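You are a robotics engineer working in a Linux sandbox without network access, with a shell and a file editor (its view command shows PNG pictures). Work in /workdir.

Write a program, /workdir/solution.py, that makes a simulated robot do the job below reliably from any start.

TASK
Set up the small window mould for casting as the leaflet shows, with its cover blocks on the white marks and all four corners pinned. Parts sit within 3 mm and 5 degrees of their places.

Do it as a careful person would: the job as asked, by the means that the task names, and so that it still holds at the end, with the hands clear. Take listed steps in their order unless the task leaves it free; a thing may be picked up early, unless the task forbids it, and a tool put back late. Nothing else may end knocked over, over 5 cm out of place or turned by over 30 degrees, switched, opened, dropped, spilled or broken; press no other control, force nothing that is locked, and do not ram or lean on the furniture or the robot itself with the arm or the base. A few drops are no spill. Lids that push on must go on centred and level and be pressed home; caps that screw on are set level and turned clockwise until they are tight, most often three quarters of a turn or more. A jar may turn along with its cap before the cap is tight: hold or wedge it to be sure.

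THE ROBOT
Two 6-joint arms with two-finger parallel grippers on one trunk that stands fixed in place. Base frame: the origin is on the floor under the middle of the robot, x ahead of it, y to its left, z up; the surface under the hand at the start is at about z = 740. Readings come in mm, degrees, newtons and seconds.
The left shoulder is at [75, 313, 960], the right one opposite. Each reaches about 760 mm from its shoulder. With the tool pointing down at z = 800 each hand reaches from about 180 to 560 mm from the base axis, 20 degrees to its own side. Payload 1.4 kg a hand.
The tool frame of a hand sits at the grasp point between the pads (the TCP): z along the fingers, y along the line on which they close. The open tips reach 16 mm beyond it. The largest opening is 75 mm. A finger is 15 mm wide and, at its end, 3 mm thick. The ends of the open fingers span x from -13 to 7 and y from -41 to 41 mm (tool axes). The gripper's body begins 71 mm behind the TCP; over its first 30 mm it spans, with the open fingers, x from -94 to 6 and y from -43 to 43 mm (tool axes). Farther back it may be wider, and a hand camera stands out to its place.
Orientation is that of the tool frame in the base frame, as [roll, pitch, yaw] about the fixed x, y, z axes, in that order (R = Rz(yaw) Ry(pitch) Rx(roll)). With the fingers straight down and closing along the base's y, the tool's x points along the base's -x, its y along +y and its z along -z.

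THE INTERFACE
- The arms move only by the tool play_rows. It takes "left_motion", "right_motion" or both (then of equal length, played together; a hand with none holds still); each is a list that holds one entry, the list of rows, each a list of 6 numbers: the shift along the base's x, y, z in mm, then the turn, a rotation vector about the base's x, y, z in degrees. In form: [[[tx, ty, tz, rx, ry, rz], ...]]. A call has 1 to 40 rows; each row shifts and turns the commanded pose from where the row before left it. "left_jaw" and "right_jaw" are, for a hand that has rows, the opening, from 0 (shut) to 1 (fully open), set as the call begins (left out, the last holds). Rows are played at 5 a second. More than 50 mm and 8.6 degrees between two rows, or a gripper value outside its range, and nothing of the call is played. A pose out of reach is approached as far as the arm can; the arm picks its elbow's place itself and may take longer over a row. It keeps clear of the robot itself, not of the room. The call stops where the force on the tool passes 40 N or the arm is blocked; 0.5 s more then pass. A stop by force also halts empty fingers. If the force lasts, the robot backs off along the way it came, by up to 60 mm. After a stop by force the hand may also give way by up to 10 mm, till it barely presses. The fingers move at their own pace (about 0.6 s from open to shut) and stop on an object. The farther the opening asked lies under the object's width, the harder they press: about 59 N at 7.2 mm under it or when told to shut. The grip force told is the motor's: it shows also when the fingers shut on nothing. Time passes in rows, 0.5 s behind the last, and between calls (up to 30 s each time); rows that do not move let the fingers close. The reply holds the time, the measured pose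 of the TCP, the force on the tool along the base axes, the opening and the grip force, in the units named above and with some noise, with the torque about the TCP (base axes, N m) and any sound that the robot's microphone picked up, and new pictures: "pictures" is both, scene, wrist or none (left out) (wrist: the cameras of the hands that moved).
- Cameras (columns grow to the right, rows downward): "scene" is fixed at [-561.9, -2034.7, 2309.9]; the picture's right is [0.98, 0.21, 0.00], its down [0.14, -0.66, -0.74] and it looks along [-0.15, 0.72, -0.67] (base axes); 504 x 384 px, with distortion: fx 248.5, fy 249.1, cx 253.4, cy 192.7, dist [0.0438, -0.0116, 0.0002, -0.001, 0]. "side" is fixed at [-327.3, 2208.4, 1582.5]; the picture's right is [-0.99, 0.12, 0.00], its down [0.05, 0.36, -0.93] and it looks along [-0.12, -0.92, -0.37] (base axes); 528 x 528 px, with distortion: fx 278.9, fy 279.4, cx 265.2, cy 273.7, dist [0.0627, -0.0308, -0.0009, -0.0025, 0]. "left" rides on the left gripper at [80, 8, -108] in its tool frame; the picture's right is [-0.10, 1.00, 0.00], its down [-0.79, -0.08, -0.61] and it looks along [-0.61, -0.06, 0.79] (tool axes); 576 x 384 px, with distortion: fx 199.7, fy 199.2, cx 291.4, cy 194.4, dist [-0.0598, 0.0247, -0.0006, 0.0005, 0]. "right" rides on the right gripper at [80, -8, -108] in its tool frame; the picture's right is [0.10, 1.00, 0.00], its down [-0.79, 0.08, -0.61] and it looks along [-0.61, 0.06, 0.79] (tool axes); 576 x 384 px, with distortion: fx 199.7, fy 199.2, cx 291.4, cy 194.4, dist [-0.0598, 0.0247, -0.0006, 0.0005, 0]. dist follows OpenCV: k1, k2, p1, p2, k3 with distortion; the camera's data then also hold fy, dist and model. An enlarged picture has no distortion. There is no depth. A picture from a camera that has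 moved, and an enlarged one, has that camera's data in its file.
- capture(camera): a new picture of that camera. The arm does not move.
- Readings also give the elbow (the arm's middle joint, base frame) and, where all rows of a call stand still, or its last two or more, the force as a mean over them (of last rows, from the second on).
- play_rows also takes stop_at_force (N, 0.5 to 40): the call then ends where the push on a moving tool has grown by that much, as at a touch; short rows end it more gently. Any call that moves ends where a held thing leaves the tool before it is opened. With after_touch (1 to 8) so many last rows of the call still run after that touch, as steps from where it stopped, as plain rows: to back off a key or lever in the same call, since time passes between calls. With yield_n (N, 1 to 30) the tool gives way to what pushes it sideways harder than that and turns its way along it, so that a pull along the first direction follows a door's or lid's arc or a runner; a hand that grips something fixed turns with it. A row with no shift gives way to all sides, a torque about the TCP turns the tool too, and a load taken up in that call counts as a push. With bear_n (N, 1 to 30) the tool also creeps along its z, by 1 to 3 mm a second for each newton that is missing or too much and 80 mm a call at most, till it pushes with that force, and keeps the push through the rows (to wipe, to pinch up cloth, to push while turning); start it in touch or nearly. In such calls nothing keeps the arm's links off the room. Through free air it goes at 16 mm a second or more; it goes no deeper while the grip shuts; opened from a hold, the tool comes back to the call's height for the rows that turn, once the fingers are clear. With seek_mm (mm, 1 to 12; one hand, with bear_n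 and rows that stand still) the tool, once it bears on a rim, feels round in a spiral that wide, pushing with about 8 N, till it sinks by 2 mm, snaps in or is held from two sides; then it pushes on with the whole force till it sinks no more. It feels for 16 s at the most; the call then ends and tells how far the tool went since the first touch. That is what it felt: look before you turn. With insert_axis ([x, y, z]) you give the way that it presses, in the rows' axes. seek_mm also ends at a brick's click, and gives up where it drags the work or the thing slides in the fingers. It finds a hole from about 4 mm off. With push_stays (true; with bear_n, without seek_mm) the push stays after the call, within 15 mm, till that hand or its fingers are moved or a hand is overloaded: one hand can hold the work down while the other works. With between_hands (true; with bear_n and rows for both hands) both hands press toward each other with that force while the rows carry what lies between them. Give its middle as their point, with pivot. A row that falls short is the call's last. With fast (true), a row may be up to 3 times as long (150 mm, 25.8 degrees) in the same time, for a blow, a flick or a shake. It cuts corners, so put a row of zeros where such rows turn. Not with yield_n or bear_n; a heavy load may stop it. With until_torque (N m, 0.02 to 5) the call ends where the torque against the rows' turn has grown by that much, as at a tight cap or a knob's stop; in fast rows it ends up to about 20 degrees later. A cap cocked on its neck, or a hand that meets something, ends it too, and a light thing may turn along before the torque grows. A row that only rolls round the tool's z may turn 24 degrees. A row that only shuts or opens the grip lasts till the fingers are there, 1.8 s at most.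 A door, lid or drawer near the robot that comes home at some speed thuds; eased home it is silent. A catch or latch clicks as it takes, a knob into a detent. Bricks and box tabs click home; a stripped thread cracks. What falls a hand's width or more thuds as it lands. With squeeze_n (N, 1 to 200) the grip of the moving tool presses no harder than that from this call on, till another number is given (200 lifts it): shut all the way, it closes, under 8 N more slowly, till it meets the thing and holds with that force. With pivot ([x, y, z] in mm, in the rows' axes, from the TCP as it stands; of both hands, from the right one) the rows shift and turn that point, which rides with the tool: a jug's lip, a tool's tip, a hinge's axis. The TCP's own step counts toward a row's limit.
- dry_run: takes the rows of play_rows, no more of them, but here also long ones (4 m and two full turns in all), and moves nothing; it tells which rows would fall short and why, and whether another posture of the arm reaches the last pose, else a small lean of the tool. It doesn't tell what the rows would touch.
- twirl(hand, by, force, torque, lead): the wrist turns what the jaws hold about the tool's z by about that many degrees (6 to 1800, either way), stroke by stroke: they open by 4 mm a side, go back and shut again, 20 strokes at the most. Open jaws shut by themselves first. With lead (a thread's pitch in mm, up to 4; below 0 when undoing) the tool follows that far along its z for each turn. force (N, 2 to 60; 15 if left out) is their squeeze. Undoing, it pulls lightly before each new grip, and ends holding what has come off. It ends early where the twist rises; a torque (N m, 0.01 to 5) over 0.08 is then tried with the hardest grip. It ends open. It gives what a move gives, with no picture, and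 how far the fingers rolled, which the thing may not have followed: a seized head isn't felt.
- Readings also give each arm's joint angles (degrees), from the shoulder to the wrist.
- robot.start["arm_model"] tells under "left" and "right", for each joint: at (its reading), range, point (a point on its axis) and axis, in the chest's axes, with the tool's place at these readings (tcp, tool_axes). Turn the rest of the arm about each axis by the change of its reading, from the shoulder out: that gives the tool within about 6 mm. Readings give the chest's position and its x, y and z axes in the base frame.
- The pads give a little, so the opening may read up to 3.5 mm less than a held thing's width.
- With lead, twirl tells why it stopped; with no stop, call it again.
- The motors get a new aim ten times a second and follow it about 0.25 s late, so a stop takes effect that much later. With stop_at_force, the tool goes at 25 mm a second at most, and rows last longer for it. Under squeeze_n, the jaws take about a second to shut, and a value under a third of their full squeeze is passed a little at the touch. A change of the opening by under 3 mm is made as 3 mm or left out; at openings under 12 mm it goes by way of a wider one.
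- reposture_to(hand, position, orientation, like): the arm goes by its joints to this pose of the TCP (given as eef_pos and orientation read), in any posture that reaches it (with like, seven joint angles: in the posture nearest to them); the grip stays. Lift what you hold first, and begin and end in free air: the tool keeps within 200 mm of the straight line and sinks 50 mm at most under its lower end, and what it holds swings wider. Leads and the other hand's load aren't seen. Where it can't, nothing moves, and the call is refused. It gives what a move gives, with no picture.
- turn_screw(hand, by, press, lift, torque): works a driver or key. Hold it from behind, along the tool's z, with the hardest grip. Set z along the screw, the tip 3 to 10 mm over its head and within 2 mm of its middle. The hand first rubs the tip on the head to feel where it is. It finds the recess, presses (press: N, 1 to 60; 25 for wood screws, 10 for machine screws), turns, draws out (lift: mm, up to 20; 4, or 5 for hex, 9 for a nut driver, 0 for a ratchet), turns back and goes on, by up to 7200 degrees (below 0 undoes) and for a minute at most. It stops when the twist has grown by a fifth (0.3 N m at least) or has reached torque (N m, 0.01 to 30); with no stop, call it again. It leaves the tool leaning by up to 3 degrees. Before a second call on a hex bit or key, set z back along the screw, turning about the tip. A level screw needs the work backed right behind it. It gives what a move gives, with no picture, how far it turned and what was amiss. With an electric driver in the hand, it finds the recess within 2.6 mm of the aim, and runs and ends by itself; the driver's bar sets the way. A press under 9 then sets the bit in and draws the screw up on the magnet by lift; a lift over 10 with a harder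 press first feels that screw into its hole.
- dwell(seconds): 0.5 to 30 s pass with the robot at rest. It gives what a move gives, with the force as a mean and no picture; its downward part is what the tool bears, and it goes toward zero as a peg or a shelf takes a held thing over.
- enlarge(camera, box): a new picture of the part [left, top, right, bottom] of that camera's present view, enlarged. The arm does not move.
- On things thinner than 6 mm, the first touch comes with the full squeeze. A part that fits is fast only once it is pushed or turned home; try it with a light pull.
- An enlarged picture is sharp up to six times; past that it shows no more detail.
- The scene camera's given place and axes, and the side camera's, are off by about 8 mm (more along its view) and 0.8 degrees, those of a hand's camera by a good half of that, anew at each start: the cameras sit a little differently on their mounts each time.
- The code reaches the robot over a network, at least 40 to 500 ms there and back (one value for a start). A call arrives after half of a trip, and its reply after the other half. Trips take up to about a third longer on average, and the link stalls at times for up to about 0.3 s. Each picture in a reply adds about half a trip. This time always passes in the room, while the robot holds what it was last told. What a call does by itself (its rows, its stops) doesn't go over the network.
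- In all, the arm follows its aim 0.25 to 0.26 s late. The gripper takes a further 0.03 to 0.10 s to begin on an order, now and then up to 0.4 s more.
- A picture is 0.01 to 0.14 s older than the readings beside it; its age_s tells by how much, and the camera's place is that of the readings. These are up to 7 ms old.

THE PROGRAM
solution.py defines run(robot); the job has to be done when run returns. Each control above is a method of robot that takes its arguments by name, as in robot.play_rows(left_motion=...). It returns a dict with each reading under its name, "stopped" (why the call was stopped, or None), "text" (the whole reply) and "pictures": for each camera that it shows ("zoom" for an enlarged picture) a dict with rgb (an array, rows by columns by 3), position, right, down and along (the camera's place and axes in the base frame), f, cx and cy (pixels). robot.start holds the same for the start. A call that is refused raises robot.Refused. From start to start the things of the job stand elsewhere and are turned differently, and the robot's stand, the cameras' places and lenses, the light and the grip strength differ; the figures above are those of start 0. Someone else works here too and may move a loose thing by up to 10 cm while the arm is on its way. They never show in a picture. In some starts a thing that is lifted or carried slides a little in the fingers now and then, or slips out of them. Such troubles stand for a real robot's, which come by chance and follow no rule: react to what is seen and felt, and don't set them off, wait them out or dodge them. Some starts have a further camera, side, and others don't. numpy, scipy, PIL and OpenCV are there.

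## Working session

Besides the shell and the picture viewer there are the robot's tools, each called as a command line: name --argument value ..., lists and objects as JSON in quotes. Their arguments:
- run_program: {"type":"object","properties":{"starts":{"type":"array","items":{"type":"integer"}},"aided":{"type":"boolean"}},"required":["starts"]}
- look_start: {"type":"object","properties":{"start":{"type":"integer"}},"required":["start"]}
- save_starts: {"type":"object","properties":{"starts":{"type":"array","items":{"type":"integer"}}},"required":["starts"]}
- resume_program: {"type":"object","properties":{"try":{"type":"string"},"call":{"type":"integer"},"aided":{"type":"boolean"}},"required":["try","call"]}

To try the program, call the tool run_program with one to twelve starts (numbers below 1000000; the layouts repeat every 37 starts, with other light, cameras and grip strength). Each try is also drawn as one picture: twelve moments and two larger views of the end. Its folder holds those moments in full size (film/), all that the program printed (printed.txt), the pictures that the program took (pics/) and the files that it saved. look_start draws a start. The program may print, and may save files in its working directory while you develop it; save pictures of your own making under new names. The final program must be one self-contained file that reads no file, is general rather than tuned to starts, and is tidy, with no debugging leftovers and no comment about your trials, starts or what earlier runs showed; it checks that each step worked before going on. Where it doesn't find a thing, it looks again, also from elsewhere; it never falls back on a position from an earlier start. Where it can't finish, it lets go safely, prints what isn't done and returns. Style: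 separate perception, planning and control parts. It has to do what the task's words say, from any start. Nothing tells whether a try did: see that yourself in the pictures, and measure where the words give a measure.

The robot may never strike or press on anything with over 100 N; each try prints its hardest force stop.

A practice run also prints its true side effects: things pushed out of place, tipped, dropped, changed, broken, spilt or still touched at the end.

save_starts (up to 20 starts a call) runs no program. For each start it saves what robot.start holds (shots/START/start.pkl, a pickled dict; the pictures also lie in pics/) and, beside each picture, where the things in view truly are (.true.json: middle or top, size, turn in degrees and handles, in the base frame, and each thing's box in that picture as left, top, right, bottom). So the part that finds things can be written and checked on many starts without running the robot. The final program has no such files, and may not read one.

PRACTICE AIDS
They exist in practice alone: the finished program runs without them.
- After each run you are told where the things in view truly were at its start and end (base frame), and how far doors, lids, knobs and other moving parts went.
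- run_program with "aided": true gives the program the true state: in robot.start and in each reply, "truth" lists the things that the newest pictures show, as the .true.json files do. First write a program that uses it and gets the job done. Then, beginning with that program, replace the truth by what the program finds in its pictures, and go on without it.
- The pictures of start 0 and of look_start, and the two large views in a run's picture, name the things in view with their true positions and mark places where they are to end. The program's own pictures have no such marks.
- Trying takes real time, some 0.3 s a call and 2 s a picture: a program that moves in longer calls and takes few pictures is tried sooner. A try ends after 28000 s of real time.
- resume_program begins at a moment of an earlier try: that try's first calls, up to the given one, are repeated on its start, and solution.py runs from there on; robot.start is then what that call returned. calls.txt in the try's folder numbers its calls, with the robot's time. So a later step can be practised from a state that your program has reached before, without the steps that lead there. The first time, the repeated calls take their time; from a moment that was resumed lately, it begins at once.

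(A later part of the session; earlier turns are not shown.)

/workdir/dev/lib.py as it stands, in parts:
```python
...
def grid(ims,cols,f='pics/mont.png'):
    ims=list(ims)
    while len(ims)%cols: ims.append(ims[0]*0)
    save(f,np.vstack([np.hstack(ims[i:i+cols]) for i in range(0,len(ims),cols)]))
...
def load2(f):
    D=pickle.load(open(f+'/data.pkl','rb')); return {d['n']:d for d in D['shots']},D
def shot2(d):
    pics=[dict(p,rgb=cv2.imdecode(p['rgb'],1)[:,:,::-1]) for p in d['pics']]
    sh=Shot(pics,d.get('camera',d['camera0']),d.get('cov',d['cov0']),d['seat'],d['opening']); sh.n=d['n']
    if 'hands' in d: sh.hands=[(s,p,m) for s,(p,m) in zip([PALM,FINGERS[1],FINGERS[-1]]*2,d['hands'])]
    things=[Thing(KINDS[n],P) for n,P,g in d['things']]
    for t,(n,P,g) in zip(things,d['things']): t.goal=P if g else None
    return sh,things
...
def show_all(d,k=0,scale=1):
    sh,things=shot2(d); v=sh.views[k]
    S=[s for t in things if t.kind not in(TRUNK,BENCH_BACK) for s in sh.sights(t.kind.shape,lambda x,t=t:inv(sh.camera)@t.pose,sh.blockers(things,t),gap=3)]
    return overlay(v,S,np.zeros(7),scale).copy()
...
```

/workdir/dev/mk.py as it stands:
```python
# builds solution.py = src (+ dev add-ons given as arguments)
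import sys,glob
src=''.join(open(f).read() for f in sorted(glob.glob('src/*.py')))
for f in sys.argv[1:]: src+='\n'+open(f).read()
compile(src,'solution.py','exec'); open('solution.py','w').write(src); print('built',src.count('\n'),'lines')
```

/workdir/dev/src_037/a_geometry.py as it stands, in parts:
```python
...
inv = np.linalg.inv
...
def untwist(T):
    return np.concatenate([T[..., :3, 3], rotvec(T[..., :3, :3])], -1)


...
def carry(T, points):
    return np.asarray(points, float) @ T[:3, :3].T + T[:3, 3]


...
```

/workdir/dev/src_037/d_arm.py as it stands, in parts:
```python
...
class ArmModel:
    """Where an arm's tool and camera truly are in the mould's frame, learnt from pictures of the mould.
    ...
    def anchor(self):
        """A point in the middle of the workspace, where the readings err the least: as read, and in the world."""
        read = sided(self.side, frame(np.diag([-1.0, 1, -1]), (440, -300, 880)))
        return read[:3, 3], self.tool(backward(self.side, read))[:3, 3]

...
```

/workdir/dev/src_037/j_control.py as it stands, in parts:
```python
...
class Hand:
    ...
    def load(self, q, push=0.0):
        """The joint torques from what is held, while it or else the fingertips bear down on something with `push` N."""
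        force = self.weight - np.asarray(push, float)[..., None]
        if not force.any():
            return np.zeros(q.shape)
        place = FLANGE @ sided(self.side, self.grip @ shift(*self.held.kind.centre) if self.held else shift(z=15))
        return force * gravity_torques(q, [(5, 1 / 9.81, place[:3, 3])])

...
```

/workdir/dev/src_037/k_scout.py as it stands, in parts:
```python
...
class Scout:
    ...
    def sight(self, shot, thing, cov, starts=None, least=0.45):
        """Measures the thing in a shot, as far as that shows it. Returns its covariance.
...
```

```bash
cd /workdir && cat src/k_scout.py && cat dev/hooks.py && cat dev/s.py
```

```text
# ============================================================================ the job: getting about and looking

class Missing(Trouble):
    """A thing is not where it was thought to be."""

    def __init__(self, thing):
        super().__init__(f'a {thing.kind.name} is not where it was')
        self.thing = thing


class Scout:
    """Keeps the picture of the room, moves the hands through it and looks around."""

    ABOVE_ALL = 75.0

    def __init__(self, robot):
        self.hands = [Hand(robot, side) for side in SIDES]
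        self.rng = np.random.default_rng(0)
        self.trunk, self.mould, self.is_bare = Thing(TRUNK, np.eye(4)), None, None
        self.things, self.phantoms, self.floor = [self.trunk], [], self.ABOVE_ALL
        self.set_world(flat(400, 50, 745))

    def set_world(self, origin):
        for hand in self.hands:
            hand.model.robot_place = inv(origin) @ hand.model.robot_place
        self.trunk.pose = inv(origin) @ self.trunk.pose

    @property
    def screens(self):
        return [(TRUNK.shape, self.trunk.pose, 8)]

    def other(self, hand):
        return self.hands[hand is self.hands[0]]

    def room(self, hand, skip=None, others_q=None):
        """What the hand has to keep clear of, with the other arm where it is or at the given joint readings."""
        other = self.other(hand)
        boxes = [(t.pose, t.kind.boxes) for t in self.things if t not in (hand.held, skip)]
        return Room(boxes + arm_boxes(other.model, other.q if others_q is None else others_q), self.floor)

    def balls(self, hand):
        balls = hand_balls(hand.opening)
        return np.vstack([balls, held_balls(hand.held.kind, hand.grip)]) if hand.held else balls

    def go(self, hand, goal, rest=3):
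        """Takes the hand, with what it holds, to the goal's joint readings."""
        hand.nudge = np.eye(4)
        if np.abs(goal - hand.q).max() > 0.3:
            route = plan_route(hand, self.room(hand), self.balls(hand), goal, self.rng)
            if route is None:
                raise Trouble(f'the {hand.side} hand finds no free way')
            hand.travel(*route, rest=rest)

    def park(self, hand):
        if np.abs(hand.q - PARKED).max() > 6:
            self.go(hand, PARKED)

    def take_turn(self, hand):
        """Makes way for this hand."""
        self.park(self.other(hand))
        hand.nudge = np.eye(4)

    def look(self, hand, focus=()):
        """A Shot; if it shows the mould, the camera's place is measured on it and the arm's model learns."""
        shot, other = hand.shoot(focus), self.other(hand)
        shot.add_hand(inv(shot.camera) @ other.tool, other.opening)
        shot.fixed = fix_camera(shot, self.things)
        if shot.fixed:
            hand.model.learn(hand.q, hand.load(hand.q), shot.camera, shot.cov)
            hand.believe(shot.camera)
        return shot

    def start_up(self):
        """Finds the mould, calibrates both arms on it and takes stock of the bench."""
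        for hand in self.hands:
            hand.resync()
            hand.set_jaw(4)
        shots = {}
        for hand in self.hands:
            self.take_turn(hand)
            self.meet_mould(hand)
            shots[hand] = list(self.calibrate(hand))[2:]
        (read_a, true_a), (read_b, true_b) = (hand.model.anchor() for hand in self.hands)
        turn = rot('z', np.degrees(np.arctan2(*(true_b - true_a)[1::-1]) - np.arctan2(*(read_b - read_a)[1::-1])))
        self.trunk.pose = frame(turn, (true_a + true_b - turn @ (read_a + read_b)) / 2)
        chart = self.survey(shots)
        for kind in (LONG_WALL, SHORT_WALL, FRAME, PIN_BLOCK, RACK, BAR, ROD, PIN, BLOCK):
            self.things += find_things(chart, kind, self.things, self.missing(kind))
        self.floor, self.is_bare = TABLE, chart.bareness()

    def meet_mould(self, hand):
        """Finds the mould with a camera whose place is still known only roughly."""
        middle = np.array([(x, y, 0.0) for x in (-60, 0, 60) for y in (-80, 0, 80)])
        room = self.room(hand)
        for attempt in range(8):
            poses = viewpoints(hand, room, middle * (1 + attempt / 3), (330, 420), self.rng, 60 + 500 // (1 + attempt) ** 2, 60)
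            worth = view_worth(poses @ hand.model.seat, middle * 1.8, self.screens).sum(1)
            self.go(hand, hand.joints(poses[np.argmax(worth + 3 * -poses[:, 2, 2])]))
            shot = hand.shoot()
            pose = find_mould(shot)
            if pose is not None:
                if self.mould is None:
                    self.set_world(flat(*pose[:2, 3], 0, yaw_of(pose)))
                    self.mould = Thing(MOULD, np.eye(4))
                    self.things += [self.mould, Thing(BENCH_BACK, np.eye(4))]
                return hand.model.learn(hand.q, 0.0, inv(pose) @ shot.camera, np.diag([0.5, 0.5, 0.5, 0.15, 0.15, 0.15]) ** 2)
        raise Trouble('the mould is nowhere to be seen')

    def calibrate(self, hand, views=9):
        """Looks at the mould from the postures about which the arm's model is the least sure."""
        for _ in range(2 * views):
            done = len(hand.model.sightings)
            if done >= views:
                return
            poses = viewpoints(hand, self.room(hand), MOULD_FEATURES, (200, 380), self.rng, 500, 50 if done < 4 else 25)
            poses = poses[np.argsort(-view_worth(poses @ hand.model.seat, MOULD_FEATURES, self.screens).sum(1).clip(0, 4.5), kind='stable')[:25]]
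            qs = hand.joints(poses)
            unsure = np.array([np.sqrt(np.diag(hand.model.camera_spread(q)) @ (1, 1, 1, 9, 9, 9)) for q in qs])
            self.go(hand, qs[np.argmin(np.abs(unsure - 14))])
            shot = self.look(hand)
            if shot.fixed:
                yield shot
        if len(hand.model.sightings) < 5:
            raise Trouble(f'the {hand.side} camera does not make out the mould')

    def best_view(self, hand, cells, wanted, taken, screens):
        """(worth, pose) of the viewpoint that shows the most of the wanted cells, away from the cameras taken so far."""
        targets = cells[self.rng.choice(len(cells), 200, p=wanted / wanted.sum())]
        poses = viewpoints(hand, self.room(hand), targets, (260, 400), self.rng, 400)
        if not len(poses):
            return 0.0, None
        cameras, share = poses @ hand.model.seat, 1 / (1 + np.abs(hand.joints(poses) - hand.q).max(1) / 400)
        for camera in taken:
            share *= np.minimum(0.5 + norm(cameras[:, :3, 3] - camera[:3, 3], axis=1) / 300, 1)
        best = np.argsort(-share * (view_worth(cameras, cells, self.screens) @ wanted))[:60 if screens else 1]
        worth = share[best] * (view_worth(cameras[best], cells, self.screens + screens) @ wanted)
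        return worth.max(), poses[best[np.argmax(worth)]]

    def sweep(self, hand, cells, wanted, views, enough=3.0):
        """Shots that cover the wanted cells; what they show is struck off."""
        self.take_turn(hand)
        screens, taken = [(t.kind.shape, t.pose, 0) for t in self.things if t.goal is not None and t.kind in (LONG_WALL, SHORT_WALL)], []
        for _ in range(views):
            worth, pose = self.best_view(hand, cells, wanted, taken, screens)
            if worth < enough:
                return
            self.go(hand, hand.joints(pose))
            shot = self.look(hand)
            taken.append(shot.camera)
            wanted *= 1 - 0.8 * view_worth(shot.camera[None], cells, self.screens)[0] * shot.shows(cells, self.things)
            yield shot

    def paint(self, hand, shots):
        """Tells the shots what the bench's wood looks like to this hand's camera."""
        hand.wood += [tones for tones in (wood_tones(shot, self.things) for shot in shots) if tones is not None]
        for shot in shots:
            shot.wood = np.median(hand.wood, axis=0)
        return shots

    def surface(self):
        """Places all over the bench, just above whatever is known to be there."""
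        return np.c_[BENCH[:, :2], ground_map(self.things)(BENCH[:, :2]) + 6]

    def survey(self, earlier, cells=OFF_MOULD):
        """A Chart of these cells of the bench, from new shots and each hand's earlier ones."""
        shots = []
        for hand, side in zip(self.hands[::-1], (-1, 1)):
            wanted = (side * BENCH[:, 1] > -40) * cells * 1.0
            shots += self.paint(hand, earlier.get(hand, []) + list(self.sweep(hand, self.surface(), wanted, 8)))
        return Chart(shots, self.trunk)

    def all_of(self, kind):
        return [thing for thing in self.things if thing.kind is kind]

    def open_goals(self, kind):
        return [goal for goal in kind.goals if not any(thing.goal is goal for thing in self.things)]

    def missing(self, kind):
        return max(len(kind.goals), 1) - len(self.all_of(kind))

    def nearest_hands(self, place):
        return sorted(self.hands, key=lambda hand: norm(place - hand.model.anchor()[1]))

    def look_at(self, hand, thing, cov=None, distances=(230, 350), least=20.0):
        """A Shot with close-ups of the thing's features, from where the hand sees them best; None if it can't.

        Views across the direction in which the thing's place is known worst, by its covariance, are preferred.
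        """
        other, room = self.other(hand), self.room(hand)
        poses = viewpoints(hand, room, thing.centre[None], distances, self.rng, 1200, least)
        if other.held:
            side = np.sign(hand.model.anchor()[1][1] - other.model.anchor()[1][1])
            nearest = (side * carry(other.tool, [(0, 0, 0), (-44, 0, -166)])[:, 1]).max()
            poses = poses[side * poses[:, 1, 3] > nearest + 130]
        if not len(poses):
            return None
        poses = poses[:150]
        cameras, groups = poses @ hand.model.seat, [group[::len(group) // 4 + 1] for group in thing.features]
        screens = self.screens + [(shape, other.tool, 8) for shape in (PALM, *FINGERS.values())]
        near = [(t.kind.shape, t.pose, -0.5) for t in self.things if t is self.mould
                or (t is not thing and t.kind in (FRAME, LONG_WALL, SHORT_WALL) and distances_between(t, thing).min() < 30)]
        shown = np.array([view_worth(cameras, group, screens + near).mean(1) for group in groups])
        worth = shown.min(0) + shown.mean(0) + 0.5 * view_worth(cameras, MOULD_FEATURES, screens).mean(1)
        if cov is not None:
            worth *= 1.3 - (unit(cameras[:, :3, 3] - thing.centre) @ np.linalg.eigh(cov[:3, :3])[1][:, -1]) ** 2
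        self.go(hand, hand.joints(poses[np.argmax(worth / (1 + np.abs(hand.joints(poses) - hand.q).max(1) / 600))]))
        return self.look(hand, thing.features)

    def sight(self, shot, thing, cov, starts=None, least=0.45):
        """Measures the thing in a shot, as far as that shows it. Returns its covariance.

        The thing counts as missing unless the `least` share of its edges is found.
        """
        if shot is None or shot.shows(carry(thing.pose, thing.kind.outline), self.things, thing).mean() < 0.06:
            return cov
        before = thing.pose, shot.camera
        fit, cov = measure(shot, thing, self.things, cov, starts)
        if fit.support < least - 0.1 * thing.kind.shape.endless:
            thing.pose, shot.camera = before
            raise Missing(thing)
        return cov

    def identify(self, thing):
        """Makes sure, by close looks, that a thing which may have tumbled is there, and how it lies."""
        cov, looks = loose_spread(thing), 0
        for hand in self.nearest_hands(thing.centre):
            self.take_turn(hand)
            for _ in range(2 - looks):
                shot = self.look_at(hand, thing, cov)
                if shot:
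                    wide = cov + 0.1 * loose_spread(thing)
                    cov, looks = self.sight(shot, thing, wide, tumbled_poses(thing), least=0.55), looks + 1
            if looks == 2:
                break
        if thing.kind.small and not is_standing_pin(thing):
            bed_down(thing, cov, ground_map([other for other in self.things if other is not thing]))

    def recover(self, chart, kind):
        """Takes up the missing things of a kind that the chart shows, however they lie. Tells whether there were any."""
        known = len(self.things)
        for thing in find_things(chart, kind, self.things, self.missing(kind) + 2, fallen=True, phantoms=self.phantoms):
            if self.missing(kind):
                with contextlib.suppress(Missing):
                    self.things.append(thing)
                    self.identify(thing)
                    if is_possible(thing, self.things[:-1], strict=False):
                        continue
                self.phantoms.append(self.things.pop())
        return len(self.things) > known

    def search_near(self, last):
        """Looks for a thing around the place where it was last."""
        kind, place, shots = last.kind, last.centre[:2], []
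        near = norm(BENCH[:, :2] - place, axis=1) < 110 + kind.radius
        for hand in self.nearest_hands(last.centre) if near.any() else ():
            fresh = self.paint(hand, list(self.sweep(hand, self.surface()[near], np.ones(near.sum()), 4, enough=1.0)))
            shots += fresh
            if fresh and self.recover(Chart(shots, self.trunk, place - 150 - kind.radius, place + 150 + kind.radius), kind):
                return

import pickle,contextlib,time,traceback,sys
cv2.setNumThreads(1); np.set_printoptions(precision=1,suppress=True,linewidth=200)
WALL=collections.Counter(); DATA=[]; JOB=[None]; SPY=[None]; WORLD=[None]
TN={'cover block':'cover block','ribbed rod':'ribbed rod','grille bar':'short grille bar','core frame':'core frame','long wall':'long mould wall','short wall':'short mould wall','corner pin':'corner pin','bar rest':'bar rest','pin block':'pin block'}
def pack(p): return {k:(cv2.imencode('.jpg',np.ascontiguousarray(v[:,:,::-1]),[1,97])[1] if k=='rgb' else v) for k,v in p.items()}
class Spy:
    def __init__(s,r): s.r=r; s.start=r.start; s.Refused=r.Refused; s.n=0; s.t=0; s.pics=[]; s.truth=r.start.get('truth'); s.world(s.truth)
    def world(s,truth):
        for t in truth or []:
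            if t['name']=='mould pallet' and WORLD[0] is None: WORLD[0]=inv(flat(*t['centre'][:2],745,wrap(t['yaw']+90,180)))
    def __getattr__(s,name):
        def call(**k):
            w=time.time(); out=getattr(s.r,name)(**k); key=name+'P'*bool(k.get('pictures')); WALL[key]+=time.time()-w; WALL['n'+key]+=1; s.n+=1; s.t=out.get('t',s.t)
            if out.get('stopped'): print('STOP',s.n,out['stopped'])
            for l in out['text'].split('\n'):
                if 'out of reach' in l or 'short by' in l: print('SHORTROW',s.n,l[:400],[(h,out[h+'_eef_pos'],out[h+'_joint angles']) for h in SIDES if l.startswith(h)])
            snd=[l for l in out['text'].split('\n') if 'sound' in l.lower() or 'heard' in l.lower()]
            if snd: print('SOUND',s.n,snd)
            if k.get('pictures'): s.pics=[]; s.truth=out.get('truth'); s.world(s.truth)
            s.pics+=list((out.get('pictures') or {}).values()); s.last=out
            return out
        return call
def terr(thing):
    T=[t for t in SPY[0].truth or [] if t['name']==TN.get(thing.kind.name)]
    if not T or WORLD[0] is None: return ''
    c=carry(thing.pose,(thing.kind.shape.corners.min(0)+thing.kind.shape.corners.max(0))/2)
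    t=min(T,key=lambda t:norm(carry(WORLD[0],t['centre'])-c)); return f" err{c-carry(WORLD[0],t['centre'])} yaw{wrap(yaw_of(thing.pose)-t['yaw']-yaw_of(WORLD[0]),180):.0f} tilt{t['tilt']}"
def state(): return [(t.kind.name,t.pose,t.goal is not None) for t in JOB[0].things]
def hook(owner,name):
    def deco(f):
        old=getattr(owner,name) if owner else globals()[name]
        new=lambda *a,**k: f(old,*a,**k)
        setattr(owner,name,new) if owner else globals().__setitem__(name,new)
    return deco
@hook(Hand,'shoot')
def _(old,self,focus=()):
    shot=old(self,focus); shot.n=self.robot.n
    shot.rec=dict(n=self.robot.n,side=self.side,q=self.q,opening=self.opening,pics=[pack(p) for p in self.robot.pics],truth=self.robot.truth,camera0=shot.camera,cov0=shot.cov,seat=self.model.seat,
                  held=self.held and (self.held.kind.name,self.grip),things=state(),measures=[])
    DATA.append(shot.rec); return shot
CALLS=[]
@hook(Hand,'_read')
def _(old,self,reply):
    out=old(self,reply)
    if hasattr(self,'aim'): CALLS.append(dict(n=self.robot.n,side=self.side,by=[f.name for f in traceback.extract_stack(limit=9) if f.name not in('_','<lambda>')],q=self.q,aim=backward(self.side,self.aim),bias=self.bias,load=self.load(self.q),tool=self.tool,force=reply[self.side+'_wrist_force'],opening=self.opening))
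    return out
ROUTES=[]
@hook(Hand,'travel')
def _(old,self,qs,gaps,rest=3): ROUTES.append(dict(n=self.robot.n,side=self.side,tools=self.tools(qs).astype(np.float32),gaps=gaps,held=self.held and self.held.kind.name)); return old(self,qs,gaps,rest)
@hook(Scout,'__init__')
def _(old,self,robot): JOB[0]=self; old(self,robot)
@hook(Scout,'look')
def _(old,self,hand,focus=()):
    shot=old(self,hand,focus); shot.rec.update(camera=shot.camera,cov=shot.cov,fixed=shot.fixed,hands=[(p,m) for _,p,m in shot.hands],things=state())
    if self.is_bare: print(f'    look {shot.n} {hand.side[0]} '+(f"fix{untwist(inv(shot.rec['camera0'])@shot.camera)}" if shot.fixed else 'free'))
    return shot
@hook(None,'measure')
def _(old,shot,thing,things,cov,starts=None):
    before,c0=thing.pose,thing.centre; cam=shot.camera; scov=shot.cov; fit,cov2=old(shot,thing,things,cov,starts)
    shot.rec['measures'].append(dict(index=things.index(thing),before=before,after=thing.pose,cov=cov,starts=starts,camera=cam,camera2=shot.camera,scov=scov))
    print(f'      measure n{fit.count} sup{fit.support:.2f} sc{fit.score:.0f} d{np.r_[thing.centre-c0,step(before,thing.pose)[3:]]} sig{np.sqrt(np.diag(cov2))[:3]} cam{carry(shot.camera@inv(cam),c0)-c0}'+terr(thing)); return fit,cov2
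@hook(Hand,'settle')
def _(old,self,*a,**k):
    n=self.robot.n; miss=old(self,*a,**k); print(f'    settle {self.robot.n} x{self.robot.n-n} {miss}'); return miss
@hook(None,'find_things')
def _(old,chart,kind,things,count,fallen=False,phantoms=()):
    F=old(chart,kind,things,count,fallen,phantoms)
    print(f'  stock {kind.name}',[(*t.centre[:2].round(),*np.round(t.dev,2)) for t in F].__repr__().replace('np.float64','').replace('np.float32',''),'FALLEN' if fallen else '' if len(F)>=count else 'SHORT'); return F
@hook(Scout,'identify')
def _(old,self,thing):
    try: old(self,thing)
    except Missing: print(f'  IDENT {SPY[0].n} no {thing.kind.name} at {thing.centre.round()}'); raise
    print(f'  IDENT {SPY[0].n} {thing.kind.name} at {thing.centre.round()} z-axis {thing.pose[:3,2]}'+terr(thing))
@hook(Worker,'carry_out')
def _(old,self,m):
    f=lambda P:f"{carry(P,m.thing.kind.centre)[:2].round()} lean{180-lean_of(P@m.grasp.tool):.0f}"
    print(f'MOVE {SPY[0].n} {m.thing.kind.name} {m.hand.side} risk{m.risk:.1f} {f(m.start)} -> {f(m.end)} '+('goal' if m.goal is not None else 'handover' if m.onward else 'stage')+f' grip{carry(inv(m.grasp.tool),m.thing.kind.centre)} askew{int(m.grasp.rough)}'); old(self,m)
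    m=m.onward or m
    print(f'  CHECK {SPY[0].n} off {m.thing.centre-carry(m.end,m.thing.kind.centre)}',np.array(m.thing.misfit(m.end)))
@hook(Worker,'pick')
def _(old,self,m): old(self,m); print(f'  picked {SPY[0].n} opening {m.hand.opening}')
@hook(Worker,'lower')
def _(old,self,hand,tools,press):
    ok=old(self,hand,tools,press); print(f'  lower {SPY[0].n} {ok} {step(tools[-1],hand.tools(hand.q,hand.weight if press else 0))}'); return ok
@hook(Job,'judge')
def _(old,self,thing,goal,strict):
    ok=old(self,thing,goal,strict)
    if not ok and not self.move or self.move and self.move.thing is not thing: print(f'REVIEW {SPY[0].n} {thing.kind.name} {ok} {thing.centre-carry(goal,thing.kind.centre)}',np.array(thing.misfit(goal)))
    return ok
KINDS={k.name:k for k in STEPS+(RACK,PIN_BLOCK,MOULD,TRUNK,BENCH_BACK)}
def freeze(J):
    gi=lambda t,g:None if g is None else [x is g for x in t.kind.goals].index(True)
    return dict(n=SPY[0].n,world=WORLD[0],things=[(t.kind.name,t.pose,gi(t,t.goal),gi(t,t.bound_for)) for t in J.things],bare=J.is_bare and J.is_bare.args,
        lost=[(t.kind.name,t.pose) for t in J.lost],doubtful=[J.things.index(t) for t in J.doubtful if t in J.things],
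        hands=[{**{k:v for k,v in h.__dict__.items() if k not in('robot','model','held')},'model':dict(h.model.__dict__,sightings=list(h.model.sightings)),'held':h.held and J.things.index(h.held)} for h in J.hands],
        rest={k:v for k,v in J.__dict__.items() if k in('rng','floor')})
def thaw(S,robot):
    J=Job.__new__(Job); J.__dict__.update(S['rest']); JOB[0]=J; WORLD[0]=S['world']; J.things=[]; J.hands=[]; J.robot=robot
    for n,P,g,*b in S['things']:
        t=Thing(KINDS[n],P); t.goal,t.bound_for=(None if x is None else t.kind.goals[x] for x in (g,(b or [None])[0])); J.things.append(t)
    J.trunk,J.mould=J.things[:2]; J.is_bare=S['bare'] and functools.partial(look_up,*S['bare'])
    J.planner,J.move,J.setbacks,J.phantoms=Planner(J),None,collections.Counter(),[]; J.lost=[Thing(KINDS[n],P) for n,P in S.get('lost',[])]; J.doubtful=[J.things[i] for i in S.get('doubtful',[])]
    for d in S['hands']:
        h=Hand.__new__(Hand); h.__dict__.update(d); h.robot=robot; h.model=ArmModel.__new__(ArmModel); h.model.__dict__.update(d['model']); h.held=d['held'] and J.things[d['held']]; J.hands.append(h)
    return J
@hook(Job,'review')
def _(old,self):
    pickle.dump(freeze(self),open(f'state{SPY[0].n:04d}.pkl','wb')); print(f'STATE {SPY[0].n} cpu {time.process_time():.0f}')
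    if sum(self.setbacks.values())>DEV_SETBACKS or SPY[0].n>DEV_CALLS: raise RuntimeError('dev limit')
    return old(self)
@hook(Job,'free_hands')
def _(old,self):
    if any(h.held or h.adrift for h in self.hands): print('RECOVER',SPY[0].n,[(h.held and h.held.kind.name,h.adrift,h.opening) for h in self.hands])
    old(self)
DEV_SETBACKS=12; DEV_CALLS=1900
_run=run; PROFILE=False
def run(robot):
    import cProfile; prof=cProfile.Profile(time.process_time) if PROFILE else cProfile.Profile(); PROFILE and prof.enable()
    t0=time.process_time(); spy=SPY[0]=Spy(robot)
    with open('log.txt','w',buffering=1) as f, contextlib.redirect_stdout(f):
        try: (globals().get('experiment') or _run)(spy)
        except Exception as e: print('EXC',repr(e),[f'{x.name}:{x.lineno}' for x in traceback.extract_tb(e.__traceback__) if x.name not in('_','<lambda>')])
        finally:
            J=JOB[0]; print('calls',spy.n,'t',spy.t,'cpu',round(time.process_time()-t0),'placed',sum(t.goal is not None for t in J.things))
            prof.disable(); prof.dump_stats('prof.out'); print('wall',{k:round(v) for k,v in WALL.items()})
            pickle.dump(freeze(J),open('last.pkl','wb'))
            pickle.dump(dict(shots=DATA,calls=CALLS,routes=ROUTES,models={h.side:h.model.__dict__ for h in J.hands},things=state(),world=WORLD[0]),open('data.pkl','wb'))
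    print(''.join(open('log.txt').readlines()[-3:]))
# compact summary of logs: python dev/s.py RUN [starts...]   (K=kind filter)
import sys,glob,re,os
run=sys.argv[1]; K=os.environ.get('K','')
for d in sorted(glob.glob(f'runs/{run}_start*'),key=lambda d:int(d.split('start')[1])):
    if sys.argv[2:] and d.split('start')[1] not in sys.argv[2:]: continue
    out=[]; cur=None; err=''
    for l in open(d+'/log.txt'):
        l=l.rstrip(); c=lambda s:re.sub(r'\s+',' ',s).replace('[ ','[').replace(' ]',']').replace('. ',' ').replace('.]',']').replace('.,',',')
        if l.startswith('MOVE'):
            m=re.match(r'MOVE (\d+) (\w+) (\w+) (\w)\w+ risk(\S+) (\[.*?\]) lean(\d+) -> (\[.*?\]) lean(\d+) (\w+).*askew(\d)',l)
            out.append(f"{m[1]} {m[3] if m[3]!='wall' else m[2]} {m[4]}{m[5]}{'*'*int(m[11])} {c(m[6])}{m[7]}>{c(m[8])}{m[9]}{'' if m[10]=='goal' else ' '+m[10]}")
        elif l.startswith('      measure'): err=c(l[l.find(' err'):]).split(' yaw')[0] if ' err' in l else ''
        elif l.startswith('  lower'):
            if 'False' in l: out[-1]+=' F'+c(l.split('False ')[1]).rsplit(' ',3)[0]+']'
        elif l.startswith('  CHECK') and not out[-1][0].isdigit(): out.append('  '+c(l))
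        elif l.startswith('  CHECK'): out[-1]+=' ok' if float(c(l).split('[')[-1].split()[0])<2 and float(c(l).split()[-1][:-1])<3 else ' OFF'+c(l.split('off ')[1])+err
        elif l.startswith('  stock'):
            if 'SHORT' in l or out: out.append('  '+c(l)[:90])
        elif l.startswith(('    ','STATE','  picked')): pass
        elif l.startswith(('wall {','STOP','RECOVER')): pass
        else: out.append('  '+c(l)[:200])
    if K: out=[o for o in out if o.startswith(' ') or any(k in o.split()[1] for k in K.split(','))]
    if os.environ.get('B'): out=[o for o in out if not(o.endswith(' ok') and ' F[' not in o)]
    print('==',d.split('_')[1]); print('\n'.join(out))
```

```bash
cd /workdir && cat dev/xres.py dev/res.sh; cat dev/q2.py; cat runs/040_start1/log.txt | cut -c1-220 | head -40; cat dev/lib.py
```

```text
def experiment(robot):
    S=pickle.load(open('/workdir/runs/037_start1/state0266.pkl','rb')); robot.n=S['n']; J=thaw(S,robot)
    def pick(move):
        hand, thing, grasp = move.hand, move.thing, move.grasp
        hand.set_jaw(51); tool = J.approach(move, move.start @ grasp.tool @ shift(z=-LEAD)); p0=thing.pose; at=tool@shift(z=-LEAD)
        for k,to in enumerate((at,tool,shift(z=15)@tool,shift(z=40)@tool,shift(z=80)@tool)):
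            hand.glide(way(at,to)); at=to; R=robot.last; sh=J.look(hand,thing.features)
            fit,_=best_fit([sh],thing,J.things,spread_of((6,3,4,1,1,2)),[shift(x,0,z)@p0 for x in (0,6,12,18,24) for z in (0,-4,4)])
            print('LEAD',k,hand.q,R['right_eef_pos'],hand.tool[:3,3],round(fit.support,2),thing.centre-carry(p0,thing.kind.centre),R['right_wrist_force'],R['right_moment']); thing.pose=p0
            if k<2:
                for cam in ('left','scene'): cv2.imwrite(f'x{cam}{k}.png',list(robot.capture(camera=cam)['pictures'].values())[0]['rgb'][:,:,::-1])
                cv2.imwrite(f'xz{k}.png',robot.enlarge(camera='scene',box=[260,80,400,190])['pictures']['zoom']['rgb'][:,:,::-1])
        raise Trouble('end')
    J.pick=pick
    try: J.advance(BLOCK)
    except Trouble as e: print(e)
#!/bin/bash
# res.sh RUN CALL : builds a solution that goes on from the saved state
printf "def experiment(robot):\n    S=pickle.load(open('/workdir/runs/$1/state%04d.pkl','rb')); robot.n=S['n']; finish(thaw(S,robot))\n" $2 > dev/xres.py
python dev/mk.py dev/hooks.py dev/xres.py
from lib import *
S,D=load2('runs/040_start1'); M=models_of(D)['right']
for n in sorted(S)[1:]:
    sh,things=shot2(S[n]); marks=[t for t in things if t.kind in(BAR,ROD,FRAME,RACK) or t.kind is BLOCK and t.goal is None]; best=None; c0=sh.camera
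    for dx in (0,-8,-16,-24):
        sh.camera=shift(dx)@c0
        for sg in (3,1.5):
            back=inv(sh.camera)
            sights=[s for t in marks for s in sh.sights(t.kind.shape,lambda x,seen=back@t.pose:inv(twist(x))@seen,sh.blockers(things,t),gap=3)]
            fit=Fit(sights,np.diag([sg,sg,sg,sg/3,sg/3,sg/3])**2); sh.camera=sh.camera@twist(fit.x)
        if best is None or fit.score>best[0]: best=fit.score,fit.support,sh.camera
    T=best[2]@inv(M.seat); q=S[n]['q']
    print(n,round(best[1],2),step(M.tool(q),T),'q',q,'true-ish',M.joints(T)-q)
    look 269 r fix[ 1.3  0.9  2.1 -0.2 -0.3 -0. ]
      measure n378 sup0.92 sc144 d[-4.   0.8 -0.  -0.   0.  -3.1] sig[0.6 0.4 0.3] cam[ 0.  -0.1  0.3]
MOVE 269 cover block right risk19.4 [ 252. -297.] lean38 -> [ 8. 11.] lean38 stage grip[-0.2  0.  18.9] askew1
    settle 272 x1 [-1.4  1.4  0.9 -0.1  0.1  0. ]
    look 274 r free
      measure n347 sup0.91 sc132 d[ 0.3 -1.  -0.  -0.1  0.1  0.2] sig[0.6 1.1 0.3] cam[-0.1  0.2  0. ]
    look 277 r free
LEAD 35 [ 0.6 67.4 50.  31.4 90.3 -1.5] [0.6, 67.4, 0.0, 49.9, 31.5, 90.2, -1.5] [324.0, -297.0, 1061.0] [655.9, -296.2, 773.6] [ 217.9 -298.    43.6] 0.89 [ 1.5 -0.8 -0.6] [-1.5, 0.7, -0.4] [-0.01, -0.02, 0.0]
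    look 280 r free
LEAD 25 [ 0.6 70.3 45.2 32.9 90.2 -1.6] [0.6, 70.3, 0.0, 45.1, 33.0, 90.2, -1.6] [328.0, -296.9, 1049.0] [664.2, -295.6, 770.5] [ 225.8 -297.8   39.9] 0.9 [ 2.7 -0.  -0.9] [4.3, 0.8, -0.3] [0.02, 0.0, -0.04]
    look 283 r free
LEAD 18 [ 0.7 72.4 42.4 33.9 90.3 -1.6] [0.7, 72.4, 0.0, 42.4, 33.9, 90.2, -1.6] [332.0, -297.1, 1040.0] [666.5, -294.8, 763.5] [ 228.3 -296.9   33.2] 0.91 [ 4.5 -1.1 -0.7] [-0.4, -0.7, 0.4] [-0.01, 0.02, 0.02]
    look 286 r free
LEAD 12 [ 0.8 74.5 39.7 34.1 90.2 -1.7] [0.8, 74.5, 0.0, 39.7, 34.0, 90.2, -1.6] [334.0, -295.9, 1030.0] [671.8, -292.7, 757.6] [ 233.  -296.    26.9] 0.94 [ 5.8 -1.3 -1. ] [4.4, 0.3, -1.4] [0.02, 0.03, -0.02]
    look 289 r free
LEAD 6 [ 0.6 77.7 34.  37.1 90.2 -1.7] [0.6, 77.9, 0.0, 33.8, 37.2, 90.2, -1.7] [338.1, -297.0, 1016.0] [674.3, -295.0, 752.8] [ 235.8 -297.9   21.5] 0.94 [13.4 -1.1 -0.8] [3.1, -0.5, -1.0] [0.01, 0.05, 0.03]
    look 292 r free
LEAD 0 [ 0.6 79.  31.1 37.5 90.3 -1.5] [0.6, 79.1, 0.0, 30.9, 37.6, 90.2, -1.5] [339.1, -297.0, 1009.9] [680.2, -295.2, 754.6] [ 242.6 -297.2   25.6] 0.93 [18.9 -0.6 -1. ] [-8.8, -0.6, 1.1] [-0.01, -0.05, -0.04]
t: 897.1
left_eef_pos: [203.8, 506.1, 956.4]
left_orientation: [-180.0, 0.3, -124.8]
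left_wrist_force: [0.8, 0.3, -0.1]
left_moment: [0.03, -0.02, 0.02]
left_opening: 38.4
left_gripper_force: 0.1
left_joint angles: [-55.1, 5.0, 0.0, 104.7, 70.0, 90.0, 0.1]
left_elbow: [84.9, 335.0, 1223.0]
right_eef_pos: [680.2, -295.2, 754.6]
right_orientation: [-178.8, 32.1, -177.6]
right_wrist_force: [-8.8, -0.6, 1.1]
right_moment: [-0.01, -0.05, -0.04]
right_opening: 50.5
right_gripper_force: 0.1
right_joint angles: [0.6, 79.0, 0.0, 31.3, 37.6, 90.2, -1.5]
right_elbow: [339.1, -297.0, 1009.9]
right joints allow a turn about the tool's z of: [120.0, -120.0]
chest position: [-0.0, -0.1, 960.0]
chest axes: [[1.0, 0.0, 0.0], [0.0, 1.0, 0.0], [0.0, 0.0, 1.0]]
end
calls 292 t 898.2 cpu 22 placed 3
import glob,os,pickle,json,time,sys
_root=os.path.dirname(os.path.dirname(os.path.abspath(__file__)))
for _f in sorted(glob.glob(_root+'/src/*.py')): exec(compile(open(_f).read(),_f,'exec'))
np.set_printoptions(precision=2,suppress=True,linewidth=170)
def loadpic(f):
    d=json.load(open(f.replace('.png','.json')))
    for k in ('position','right','down','along'): d[k]=np.array(d[k])
    d['rgb']=cv2.imread(f)[:,:,::-1].copy()
    return d
def given(p):
    U,_,V=np.linalg.svd(np.c_[p['right'],p['down'],p['along']]); return frame(U@V,p['position'])
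def save(f,rgb): cv2.imwrite(f,np.ascontiguousarray(rgb[:,:,::-1]))
def overlay(view,sights,x,k=1,w=None):
    im=cv2.resize(view.rgb,None,fx=k,fy=k,interpolation=cv2.INTER_CUBIC); n=0
    for s in sights:
        if s.view is not view: continue
        if not s.choose(x): continue
        s.slopes(x,np.eye(7))
        st,ex=s.scan(4); good=(st*np.exp(-.5*(ex/.7)**2)).max(1)>.3
        for u,g in zip(s.pixels,good):
            a,b=np.rint((u+.5)*k-.5).astype(int); im[b:b+(2 if k>1 else 1),a:a+(2 if k>1 else 1)]=(0,255,0) if g else (255,0,0)
    return im
def grid(ims,cols,f='pics/mont.png'):
    ims=list(ims)
    while len(ims)%cols: ims.append(ims[0]*0)
    save(f,np.vstack([np.hstack(ims[i:i+cols]) for i in range(0,len(ims),cols)]))
def fit_geometry(builder,P,fixed,obs,widths=(2.5,2,1.5,1,1,.8),prior=1.5,blockers=lambda o:[],verbose=True):
    """obs: list of dict(views=[View], rel=pose in camera)."""
    P=dict(P); names=[k for k in P if k not in fixed]
    for width in widths:
        B=Shape(*builder(P)); V0=B.corners; dV=[]
        for k in names:
            Q=dict(P);Q[k]+=.01; dV.append((corners_of(*builder(Q))-V0)/.01)
        dV=np.array(dV); dP=dV[:,B.ends[:,0]]*(1-B.fraction)[None,:,None]+dV[:,B.ends[:,1]]*B.fraction[None,:,None]
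        H=np.eye(len(names))/prior**2; g=np.zeros(len(names)); keep=[]; sup=[]; rs=[]
        for o in obs:
            Js=[];Ks=[];ws=[];ms=[]
            for v in o['views']:
                s=Sight(v,B,lambda x:o['rel']@twist(x),blockers(o))
                if not s.choose(np.zeros(6)): continue
                J=np.stack([s.offsets(.001*c)/.001 for c in np.eye(6)],1)
                K=np.stack([((v.project(carry(o['rel'],B.points[s.index]+.01*d[s.index]))-s.pixels)*s.normal).sum(1)/.01 for d in dP],1)
                st,ex=s.scan(int(3*width)+2); w=st*np.exp(-.5*(ex/width)**2); k=w.argmax(1); r=np.arange(len(k))
                Js.append(J);Ks.append(K);ws.append(w[r,k]);ms.append(np.clip(ex[r,k],-20,20))
            if not Js: continue
            J,K,w,m=np.vstack(Js),np.vstack(Ks),np.hstack(ws),np.hstack(ms)
            A=inv(J.T@(J*w[:,None])+np.eye(6)*.1); Bm=J.T@(K*w[:,None]); b=J.T@(w*m)
            H+=K.T@(K*w[:,None])-Bm.T@A@Bm; g+=K.T@(w*m)-Bm.T@A@b; keep.append((o,A,Bm,b)); sup.append(np.mean(w>.3)); rs.append(np.sqrt((w*m*m).sum()/w.sum()))
        d=np.linalg.solve(H,g)*1.3
        for k,x in zip(names,d): P[k]+=x
        for o,A,Bm,b in keep: o['rel']=o['rel']@twist(A@(b*1.3-Bm@d))
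        if verbose: print('w',width,'sup',np.mean(sup).round(3),'rms',np.mean(rs).round(3),'maxstep',np.abs(d).max().round(2))
    sg=np.sqrt(np.diag(inv(H)))
    print(', '.join(f'{k}={P[k]:.2f}'+(f'(±{s:.2f})' if s>.1 else '') for k,s in zip(names,sg)))
    return P
def survey(s):
    D=pickle.load(open(f'runs/010_start{s}/data.pkl','rb'))
    for d in D:
        for p in d['pics']: p['rgb']=cv2.imdecode(p['rgb'],1)
    return D
SURVEYED=[0,1,3,5,8,10,12,15,16,20,30,34]
def loadrun(f):
    D=pickle.load(open(f,'rb'))
    for d in D:
        for p in d['pics']: p['rgb']=cv2.imdecode(p['rgb'],1)
    return D

def corners_of(S,O=(),bores=()): return np.vstack(list(S)+list(O)+[ring(x,y,z,r) for _,x,y,*e,r in bores for z in e])
def loaddata(f):
    D=pickle.load(open(f+'/data.pkl','rb'))
    for d in D['shots']:
        for p in d['pics']: p['rgb']=cv2.imdecode(p['rgb'],1)
    return D
def reshot(d,camera=None):
    return Shot(d['pics'],d.get('camera',d['camera0']) if camera is None else camera,d.get('cov',d['cov0']),d['seat'],d['opening'])
def triangulate(rays):
    A=sum(np.eye(3)-np.outer(d,d) for o,d in rays); b=sum((np.eye(3)-np.outer(d,d))@o for o,d in rays); return np.linalg.solve(A,b)
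def truth_of(D):
    out={}
    for d in D['shots']:
        for t in d['truth'] or []: out[t['name'],tuple(np.round(t['centre'][:2]))]=t
    return list(out.values())
NAMES={'cover block':BLOCK,'ribbed rod':ROD,'short grille bar':BAR,'core frame':FRAME,'long mould wall':LONG_WALL,'short mould wall':SHORT_WALL,'corner pin':PIN,'bar rest':RACK,'pin block':PIN_BLOCK}
def models_of(D):
    out={}
    for h,m in D['models'].items(): out[h]=ArmModel(h,np.eye(4)); out[h].__dict__.update(m)
    return out
def true_things(D):
    T=truth_of(D); b=[t for t in T if t['name']=='mould pallet']; out=[]
    if b: W=inv(flat(*b[0]['centre'][:2],745,b[0]['yaw']+90))
    else:
        p=np.mean([inv(m.stand)[:2,3] for m in models_of(D).values()],0); W=inv(flat(*(np.round((p-(20,0))/50)*50+(30,0)),745))
    for t in T:
        k=NAMES.get(t['name'])
        if k is None: continue
        x,y,z=t['centre']; a=t['yaw']
        if k is PIN: P=flat(x,y,z,a+270)@frame(rot('y',90))@shift(0,0,-23) if t['tilt']>45 else flat(x,y,z-23,a)
        elif k in(ROD,BAR): P=flat(x,y,z,a)
        elif k is RACK: P=flat(x,y,740,a+90)
        else: P=flat(x,y,740,a)@shift(0,{LONG_WALL:-13.5,SHORT_WALL:-13}.get(k,0),0)
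        out.append(Thing(k,W@P))
    return W,out
RUNS={0:'runs/022_start0',**{s:f'runs/023_start{s}' for s in range(2,13)}}
def shots_of(D):
    Ms=models_of(D); out=[]
    for d in D['shots']:
        sh=reshot(d,d['camera'] if d.get('fixed') else Ms[d['side']].camera(d['q'])); sh.n=d['n']; sh.side=d['side']
        if not d.get('fixed'): sh.cov=Ms[d['side']].camera_spread(d['q'])
        out.append(sh)
    return out

KINDS={k.name:k for k in STEPS+(RACK,PIN_BLOCK,MOULD,TRUNK,BENCH_BACK)}
def load2(f):
    D=pickle.load(open(f+'/data.pkl','rb')); return {d['n']:d for d in D['shots']},D
def shot2(d):
    pics=[dict(p,rgb=cv2.imdecode(p['rgb'],1)[:,:,::-1]) for p in d['pics']]
    sh=Shot(pics,d.get('camera',d['camera0']),d.get('cov',d['cov0']),d['seat'],d['opening']); sh.n=d['n']
    if 'hands' in d: sh.hands=[(s,p,m) for s,(p,m) in zip([PALM,FINGERS[1],FINGERS[-1]]*2,d['hands'])]
    things=[Thing(KINDS[n],P) for n,P,g in d['things']]
    for t,(n,P,g) in zip(things,d['things']): t.goal=P if g else None
    return sh,things
def show_measure(d,k=-1,which='after'):
    sh,things=shot2(d); ims=[]
    if not d['measures']: return [v.rgb for v in sh.views]
    m=d['measures'][k]; t=things[m['index']]; t.pose=m[which]; sh.camera=m['camera2' if which=='after' else 'camera']
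    S=sh.sights(t.kind.shape,lambda x:inv(sh.camera)@t.pose,sh.blockers(things,t),gap=3)
    for v in sh.views:
        im=overlay(v,S,np.zeros(7)).copy(); im=cv2.resize(im,(576,384)); cv2.putText(im,str(d['n']),(5,20),0,.7,(255,255,0),2); ims.append(im)
    return ims
def show_all(d,k=0,scale=1):
    sh,things=shot2(d); v=sh.views[k]
    S=[s for t in things if t.kind not in(TRUNK,BENCH_BACK) for s in sh.sights(t.kind.shape,lambda x,t=t:inv(sh.camera)@t.pose,sh.blockers(things,t),gap=3)]
    return overlay(v,S,np.zeros(7),scale).copy()
def load_state(run,n):
    src=open(_root+'/dev/hooks.py').read(); env=dict(globals(),JOB=[None],WORLD=[None])
    exec(src[src.index('def thaw'):src.index("@hook(Job,'review')")],env)
    return env['thaw'](pickle.load(open(f'{_root}/runs/{run}/'+(f'state{n:04d}.pkl' if n else 'last.pkl'),'rb')),None)
```

```bash
cd /workdir && export OMP_NUM_THREADS=1 && ls runs/040_start1 runs/040_start1/film && cat > dev/q2.py <<'E'
from lib import *
S,D=load2('runs/040_start1'); ims=[]
for n in sorted(S)[2:]:
    sh,things=shot2(S[n]); ims.append(show_all(S[n]))
    print(n,[(t['name'][:9],np.round(t['centre'],1).tolist()) for t in S[n]['truth'] or [] if t['name'] in('cover block','bar rest','core frame') and t['centre'][1]<-100])
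grid(ims,2)
E
python dev/q2.py
```

```text
runs/040_start1:
calls.txt
data.pkl
film
film.png
last.pkl
log.txt
pics
printed.txt
prof.out
solution.py

runs/040_start1/film:
00_834s.png
01_834s.png
02_834s.png
03_883s.png
04_883s.png
05_883s.png
06_883s.png
07_883s.png
08_883s.png
09_899s.png
10_899s.png
11_899s.png
277 []
280 []
283 []
286 []
289 []
292 []
```

View /workdir/pics/mont.png

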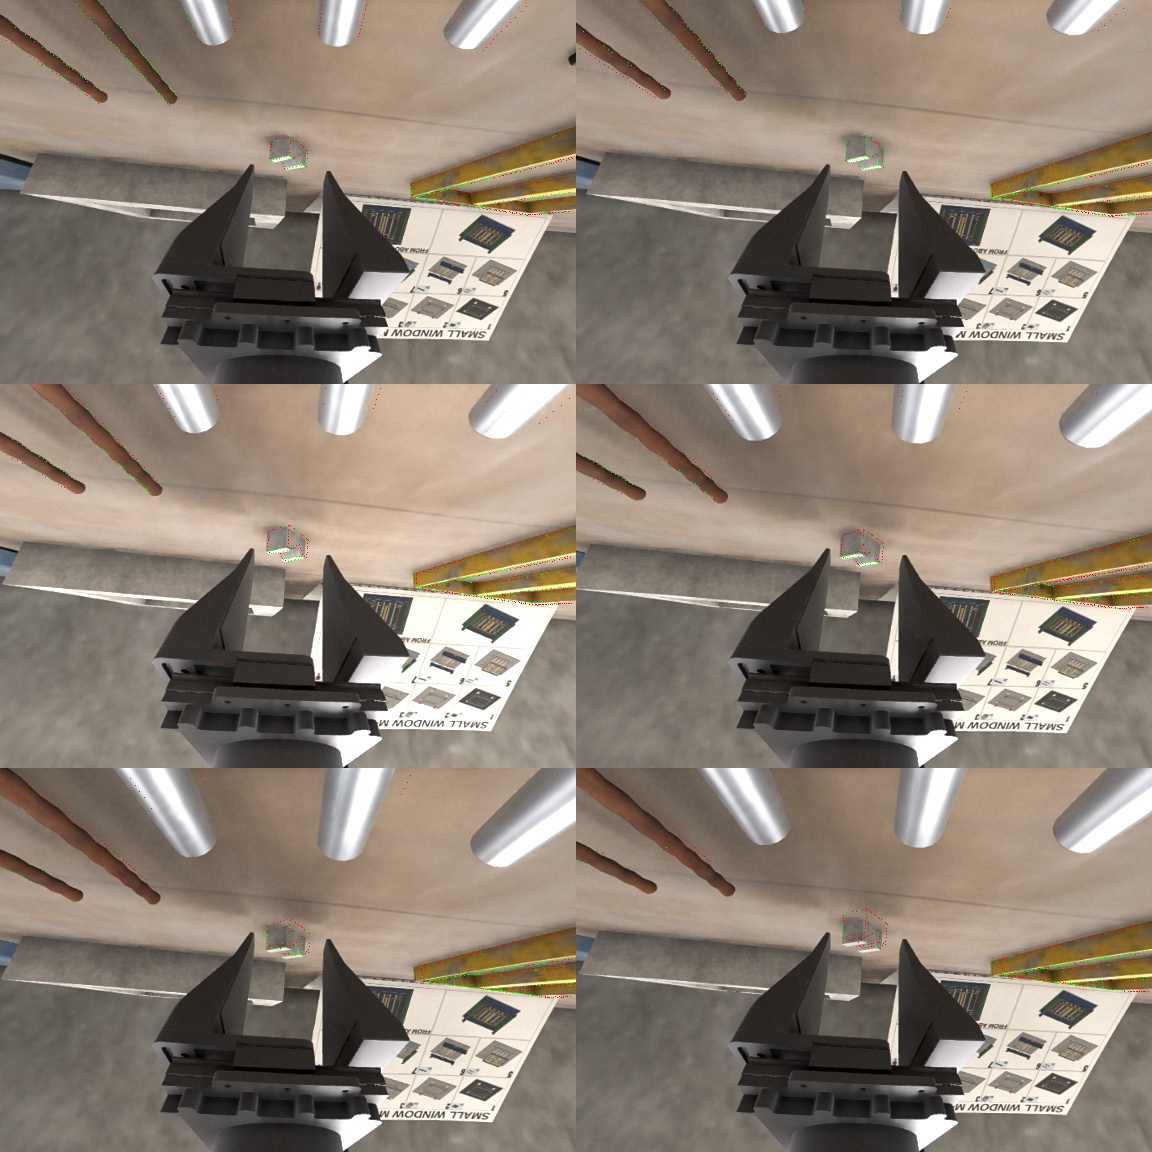

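```bash
cd /workdir && export OMP_NUM_THREADS=1 && cat > dev/q2.py <<'E'
from lib import *
out={}
for r in sorted(glob.glob('runs/03[3-7]_start*')):
    try: L=pickle.load(open(r+'/last.pkl','rb'))
    except Exception as e: continue
    if L['world'] is None: continue
    for h in L['hands']:
        M=ArmModel.__new__(ArmModel); M.__dict__.update(h['model'])
        if len(M.sightings)<25: continue
        out[r[5:],h['side']]=dict(M.__dict__,world=L['world'])
        E=inv(L['world'])@M.stand; read,true=M.anchor()
        if r[5:8] in('037','035'): print(r[5:],h['side'][0],len(M.sightings),'shoulder',carry(E,M.shoulder[:3,3])-M.shoulder[:3,3],'rot',untwist(E)[3:].round(1),'anchor',carry(inv(L['world']),true)-read,'z',M.x[6:12].round(1))
pickle.dump(out,open('dev/sight.pkl','wb')); print(len(out))
E
python dev/q2.py
```

```text
035_start15 l 94 shoulder [-14.59  -0.07   2.14] rot [-0.3 -1.8 -0. ] anchor [-0.73 -0.4   0.53] z [ 0.   1.6  0.2 -3.4  0.6  1.8]
035_start15 r 62 shoulder [ 2.88  0.04 -1.73] rot [ 0.1 -0.4  0.6] anchor [0.17 0.57 0.25] z [-0.   0.4 -0.3  1.1  1.7  1.5]
035_start5 l 34 shoulder [ 0.73  0.45 -2.35] rot [ 0.1 -1.1  0.3] anchor [ 0.15  0.56 -0.17] z [-0.   1.1 -0.6  0.9 -1.  -1.2]
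035_start5 r 40 shoulder [-20.97  -4.15   0.3 ] rot [-0.2 -1.5  0.5] anchor [ 0.19 -0.08 -0.01] z [ 0.   1.8 -1.  -3.8  0.7  3.7]
035_start9 l 90 shoulder [14.19  2.1  -0.86] rot [ 0.  -1.2  0.3] anchor [-0.94  0.12  1.14] z [-0.   1.3  0.1  3.5 -1.6 -0.6]
035_start9 r 81 shoulder [-0.79 -0.15  1.06] rot [-0.  -1.5 -0.3] anchor [-0.07  0.08 -0.31] z [ 0.   1.1  0.7 -0.9 -0.8 -0.5]
037_start1 l 30 shoulder [ 8.21 -1.16 -2.44] rot [ 0.1 -1.3 -0.8] anchor [0.05 0.98 1.6 ] z [-0.   1.  -0.1  2.2  2.1 -1.3]
037_start1 r 52 shoulder [-32.92  -3.97   0.89] rot [-0.3 -0.9  0.1] anchor [-1.65 -0.98  0.24] z [ 0.   1.  -0.7 -6.4 -0.5  1.7]
037_start10 l 97 shoulder [ 2.51 -2.45 -0.33] rot [-0.1 -0.8 -0.4] anchor [ 0.26 -0.63  0.85] z [-0.   0.6  0.   0.6  1.3 -1. ]
037_start10 r 75 shoulder [ 8.01 -1.84 -3.67] rot [-0.1 -0.8 -0.8] anchor [-0.   -0.67 -0.4 ] z [ 0.   0.8 -0.3  2.4 -2.5 -0.7]
037_start11 l 36 shoulder [-5.09 -1.26  2.16] rot [ 0.1 -0.9 -0.1] anchor [0.22 0.86 0.67] z [-0.   0.9 -0.  -1.2  0.1 -2.5]
037_start11 r 59 shoulder [-14.29   0.28   2.05] rot [-0.  -0.4 -0.4] anchor [ 0.59 -0.56 -0.74] z [ 0.   0.4 -0.  -3.4 -1.4 -2.5]
037_start19 l 92 shoulder [-8.29  0.46  0.23] rot [-0.1 -0.9  0. ] anchor [ 0.36 -0.54 -0.03] z [ 0.   0.7  0.  -2.   0.2  2. ]
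037_start19 r 64 shoulder [-16.77  -0.82   2.54] rot [-0.1 -0.3 -0.9] anchor [-0.5  -1.09  0.25] z [-0.   0.2  0.2 -4.  -2.   0.4]
037_start7 l 80 shoulder [-6.49  1.53  0.64] rot [-0.1 -0.6  0.8] anchor [ 0.39  0.37 -1.45] z [-0.   0.5  0.2 -1.8 -3.  -2.8]
037_start7 r 80 shoulder [-3.77  2.01 -1.15] rot [-0.  -1.   0.5] anchor [ 0.29  0.07 -0.18] z [ 0.   0.9 -0.4 -0.4  1.8 -0.4]
037_start8 l 69 shoulder [ 5.03 -3.43  0.47] rot [-0.1 -1.  -0.6] anchor [ 0.65 -0.2  -0.81] z [0.  1.  0.5 0.5 2.8 1. ]
037_start8 r 67 shoulder [-7.63  2.71  1.54] rot [ 0.1 -0.6  0.4] anchor [ 0.64 -0.29  0.31] z [-0.   0.4  0.2 -2.1  1.2 -2.9]
23
```

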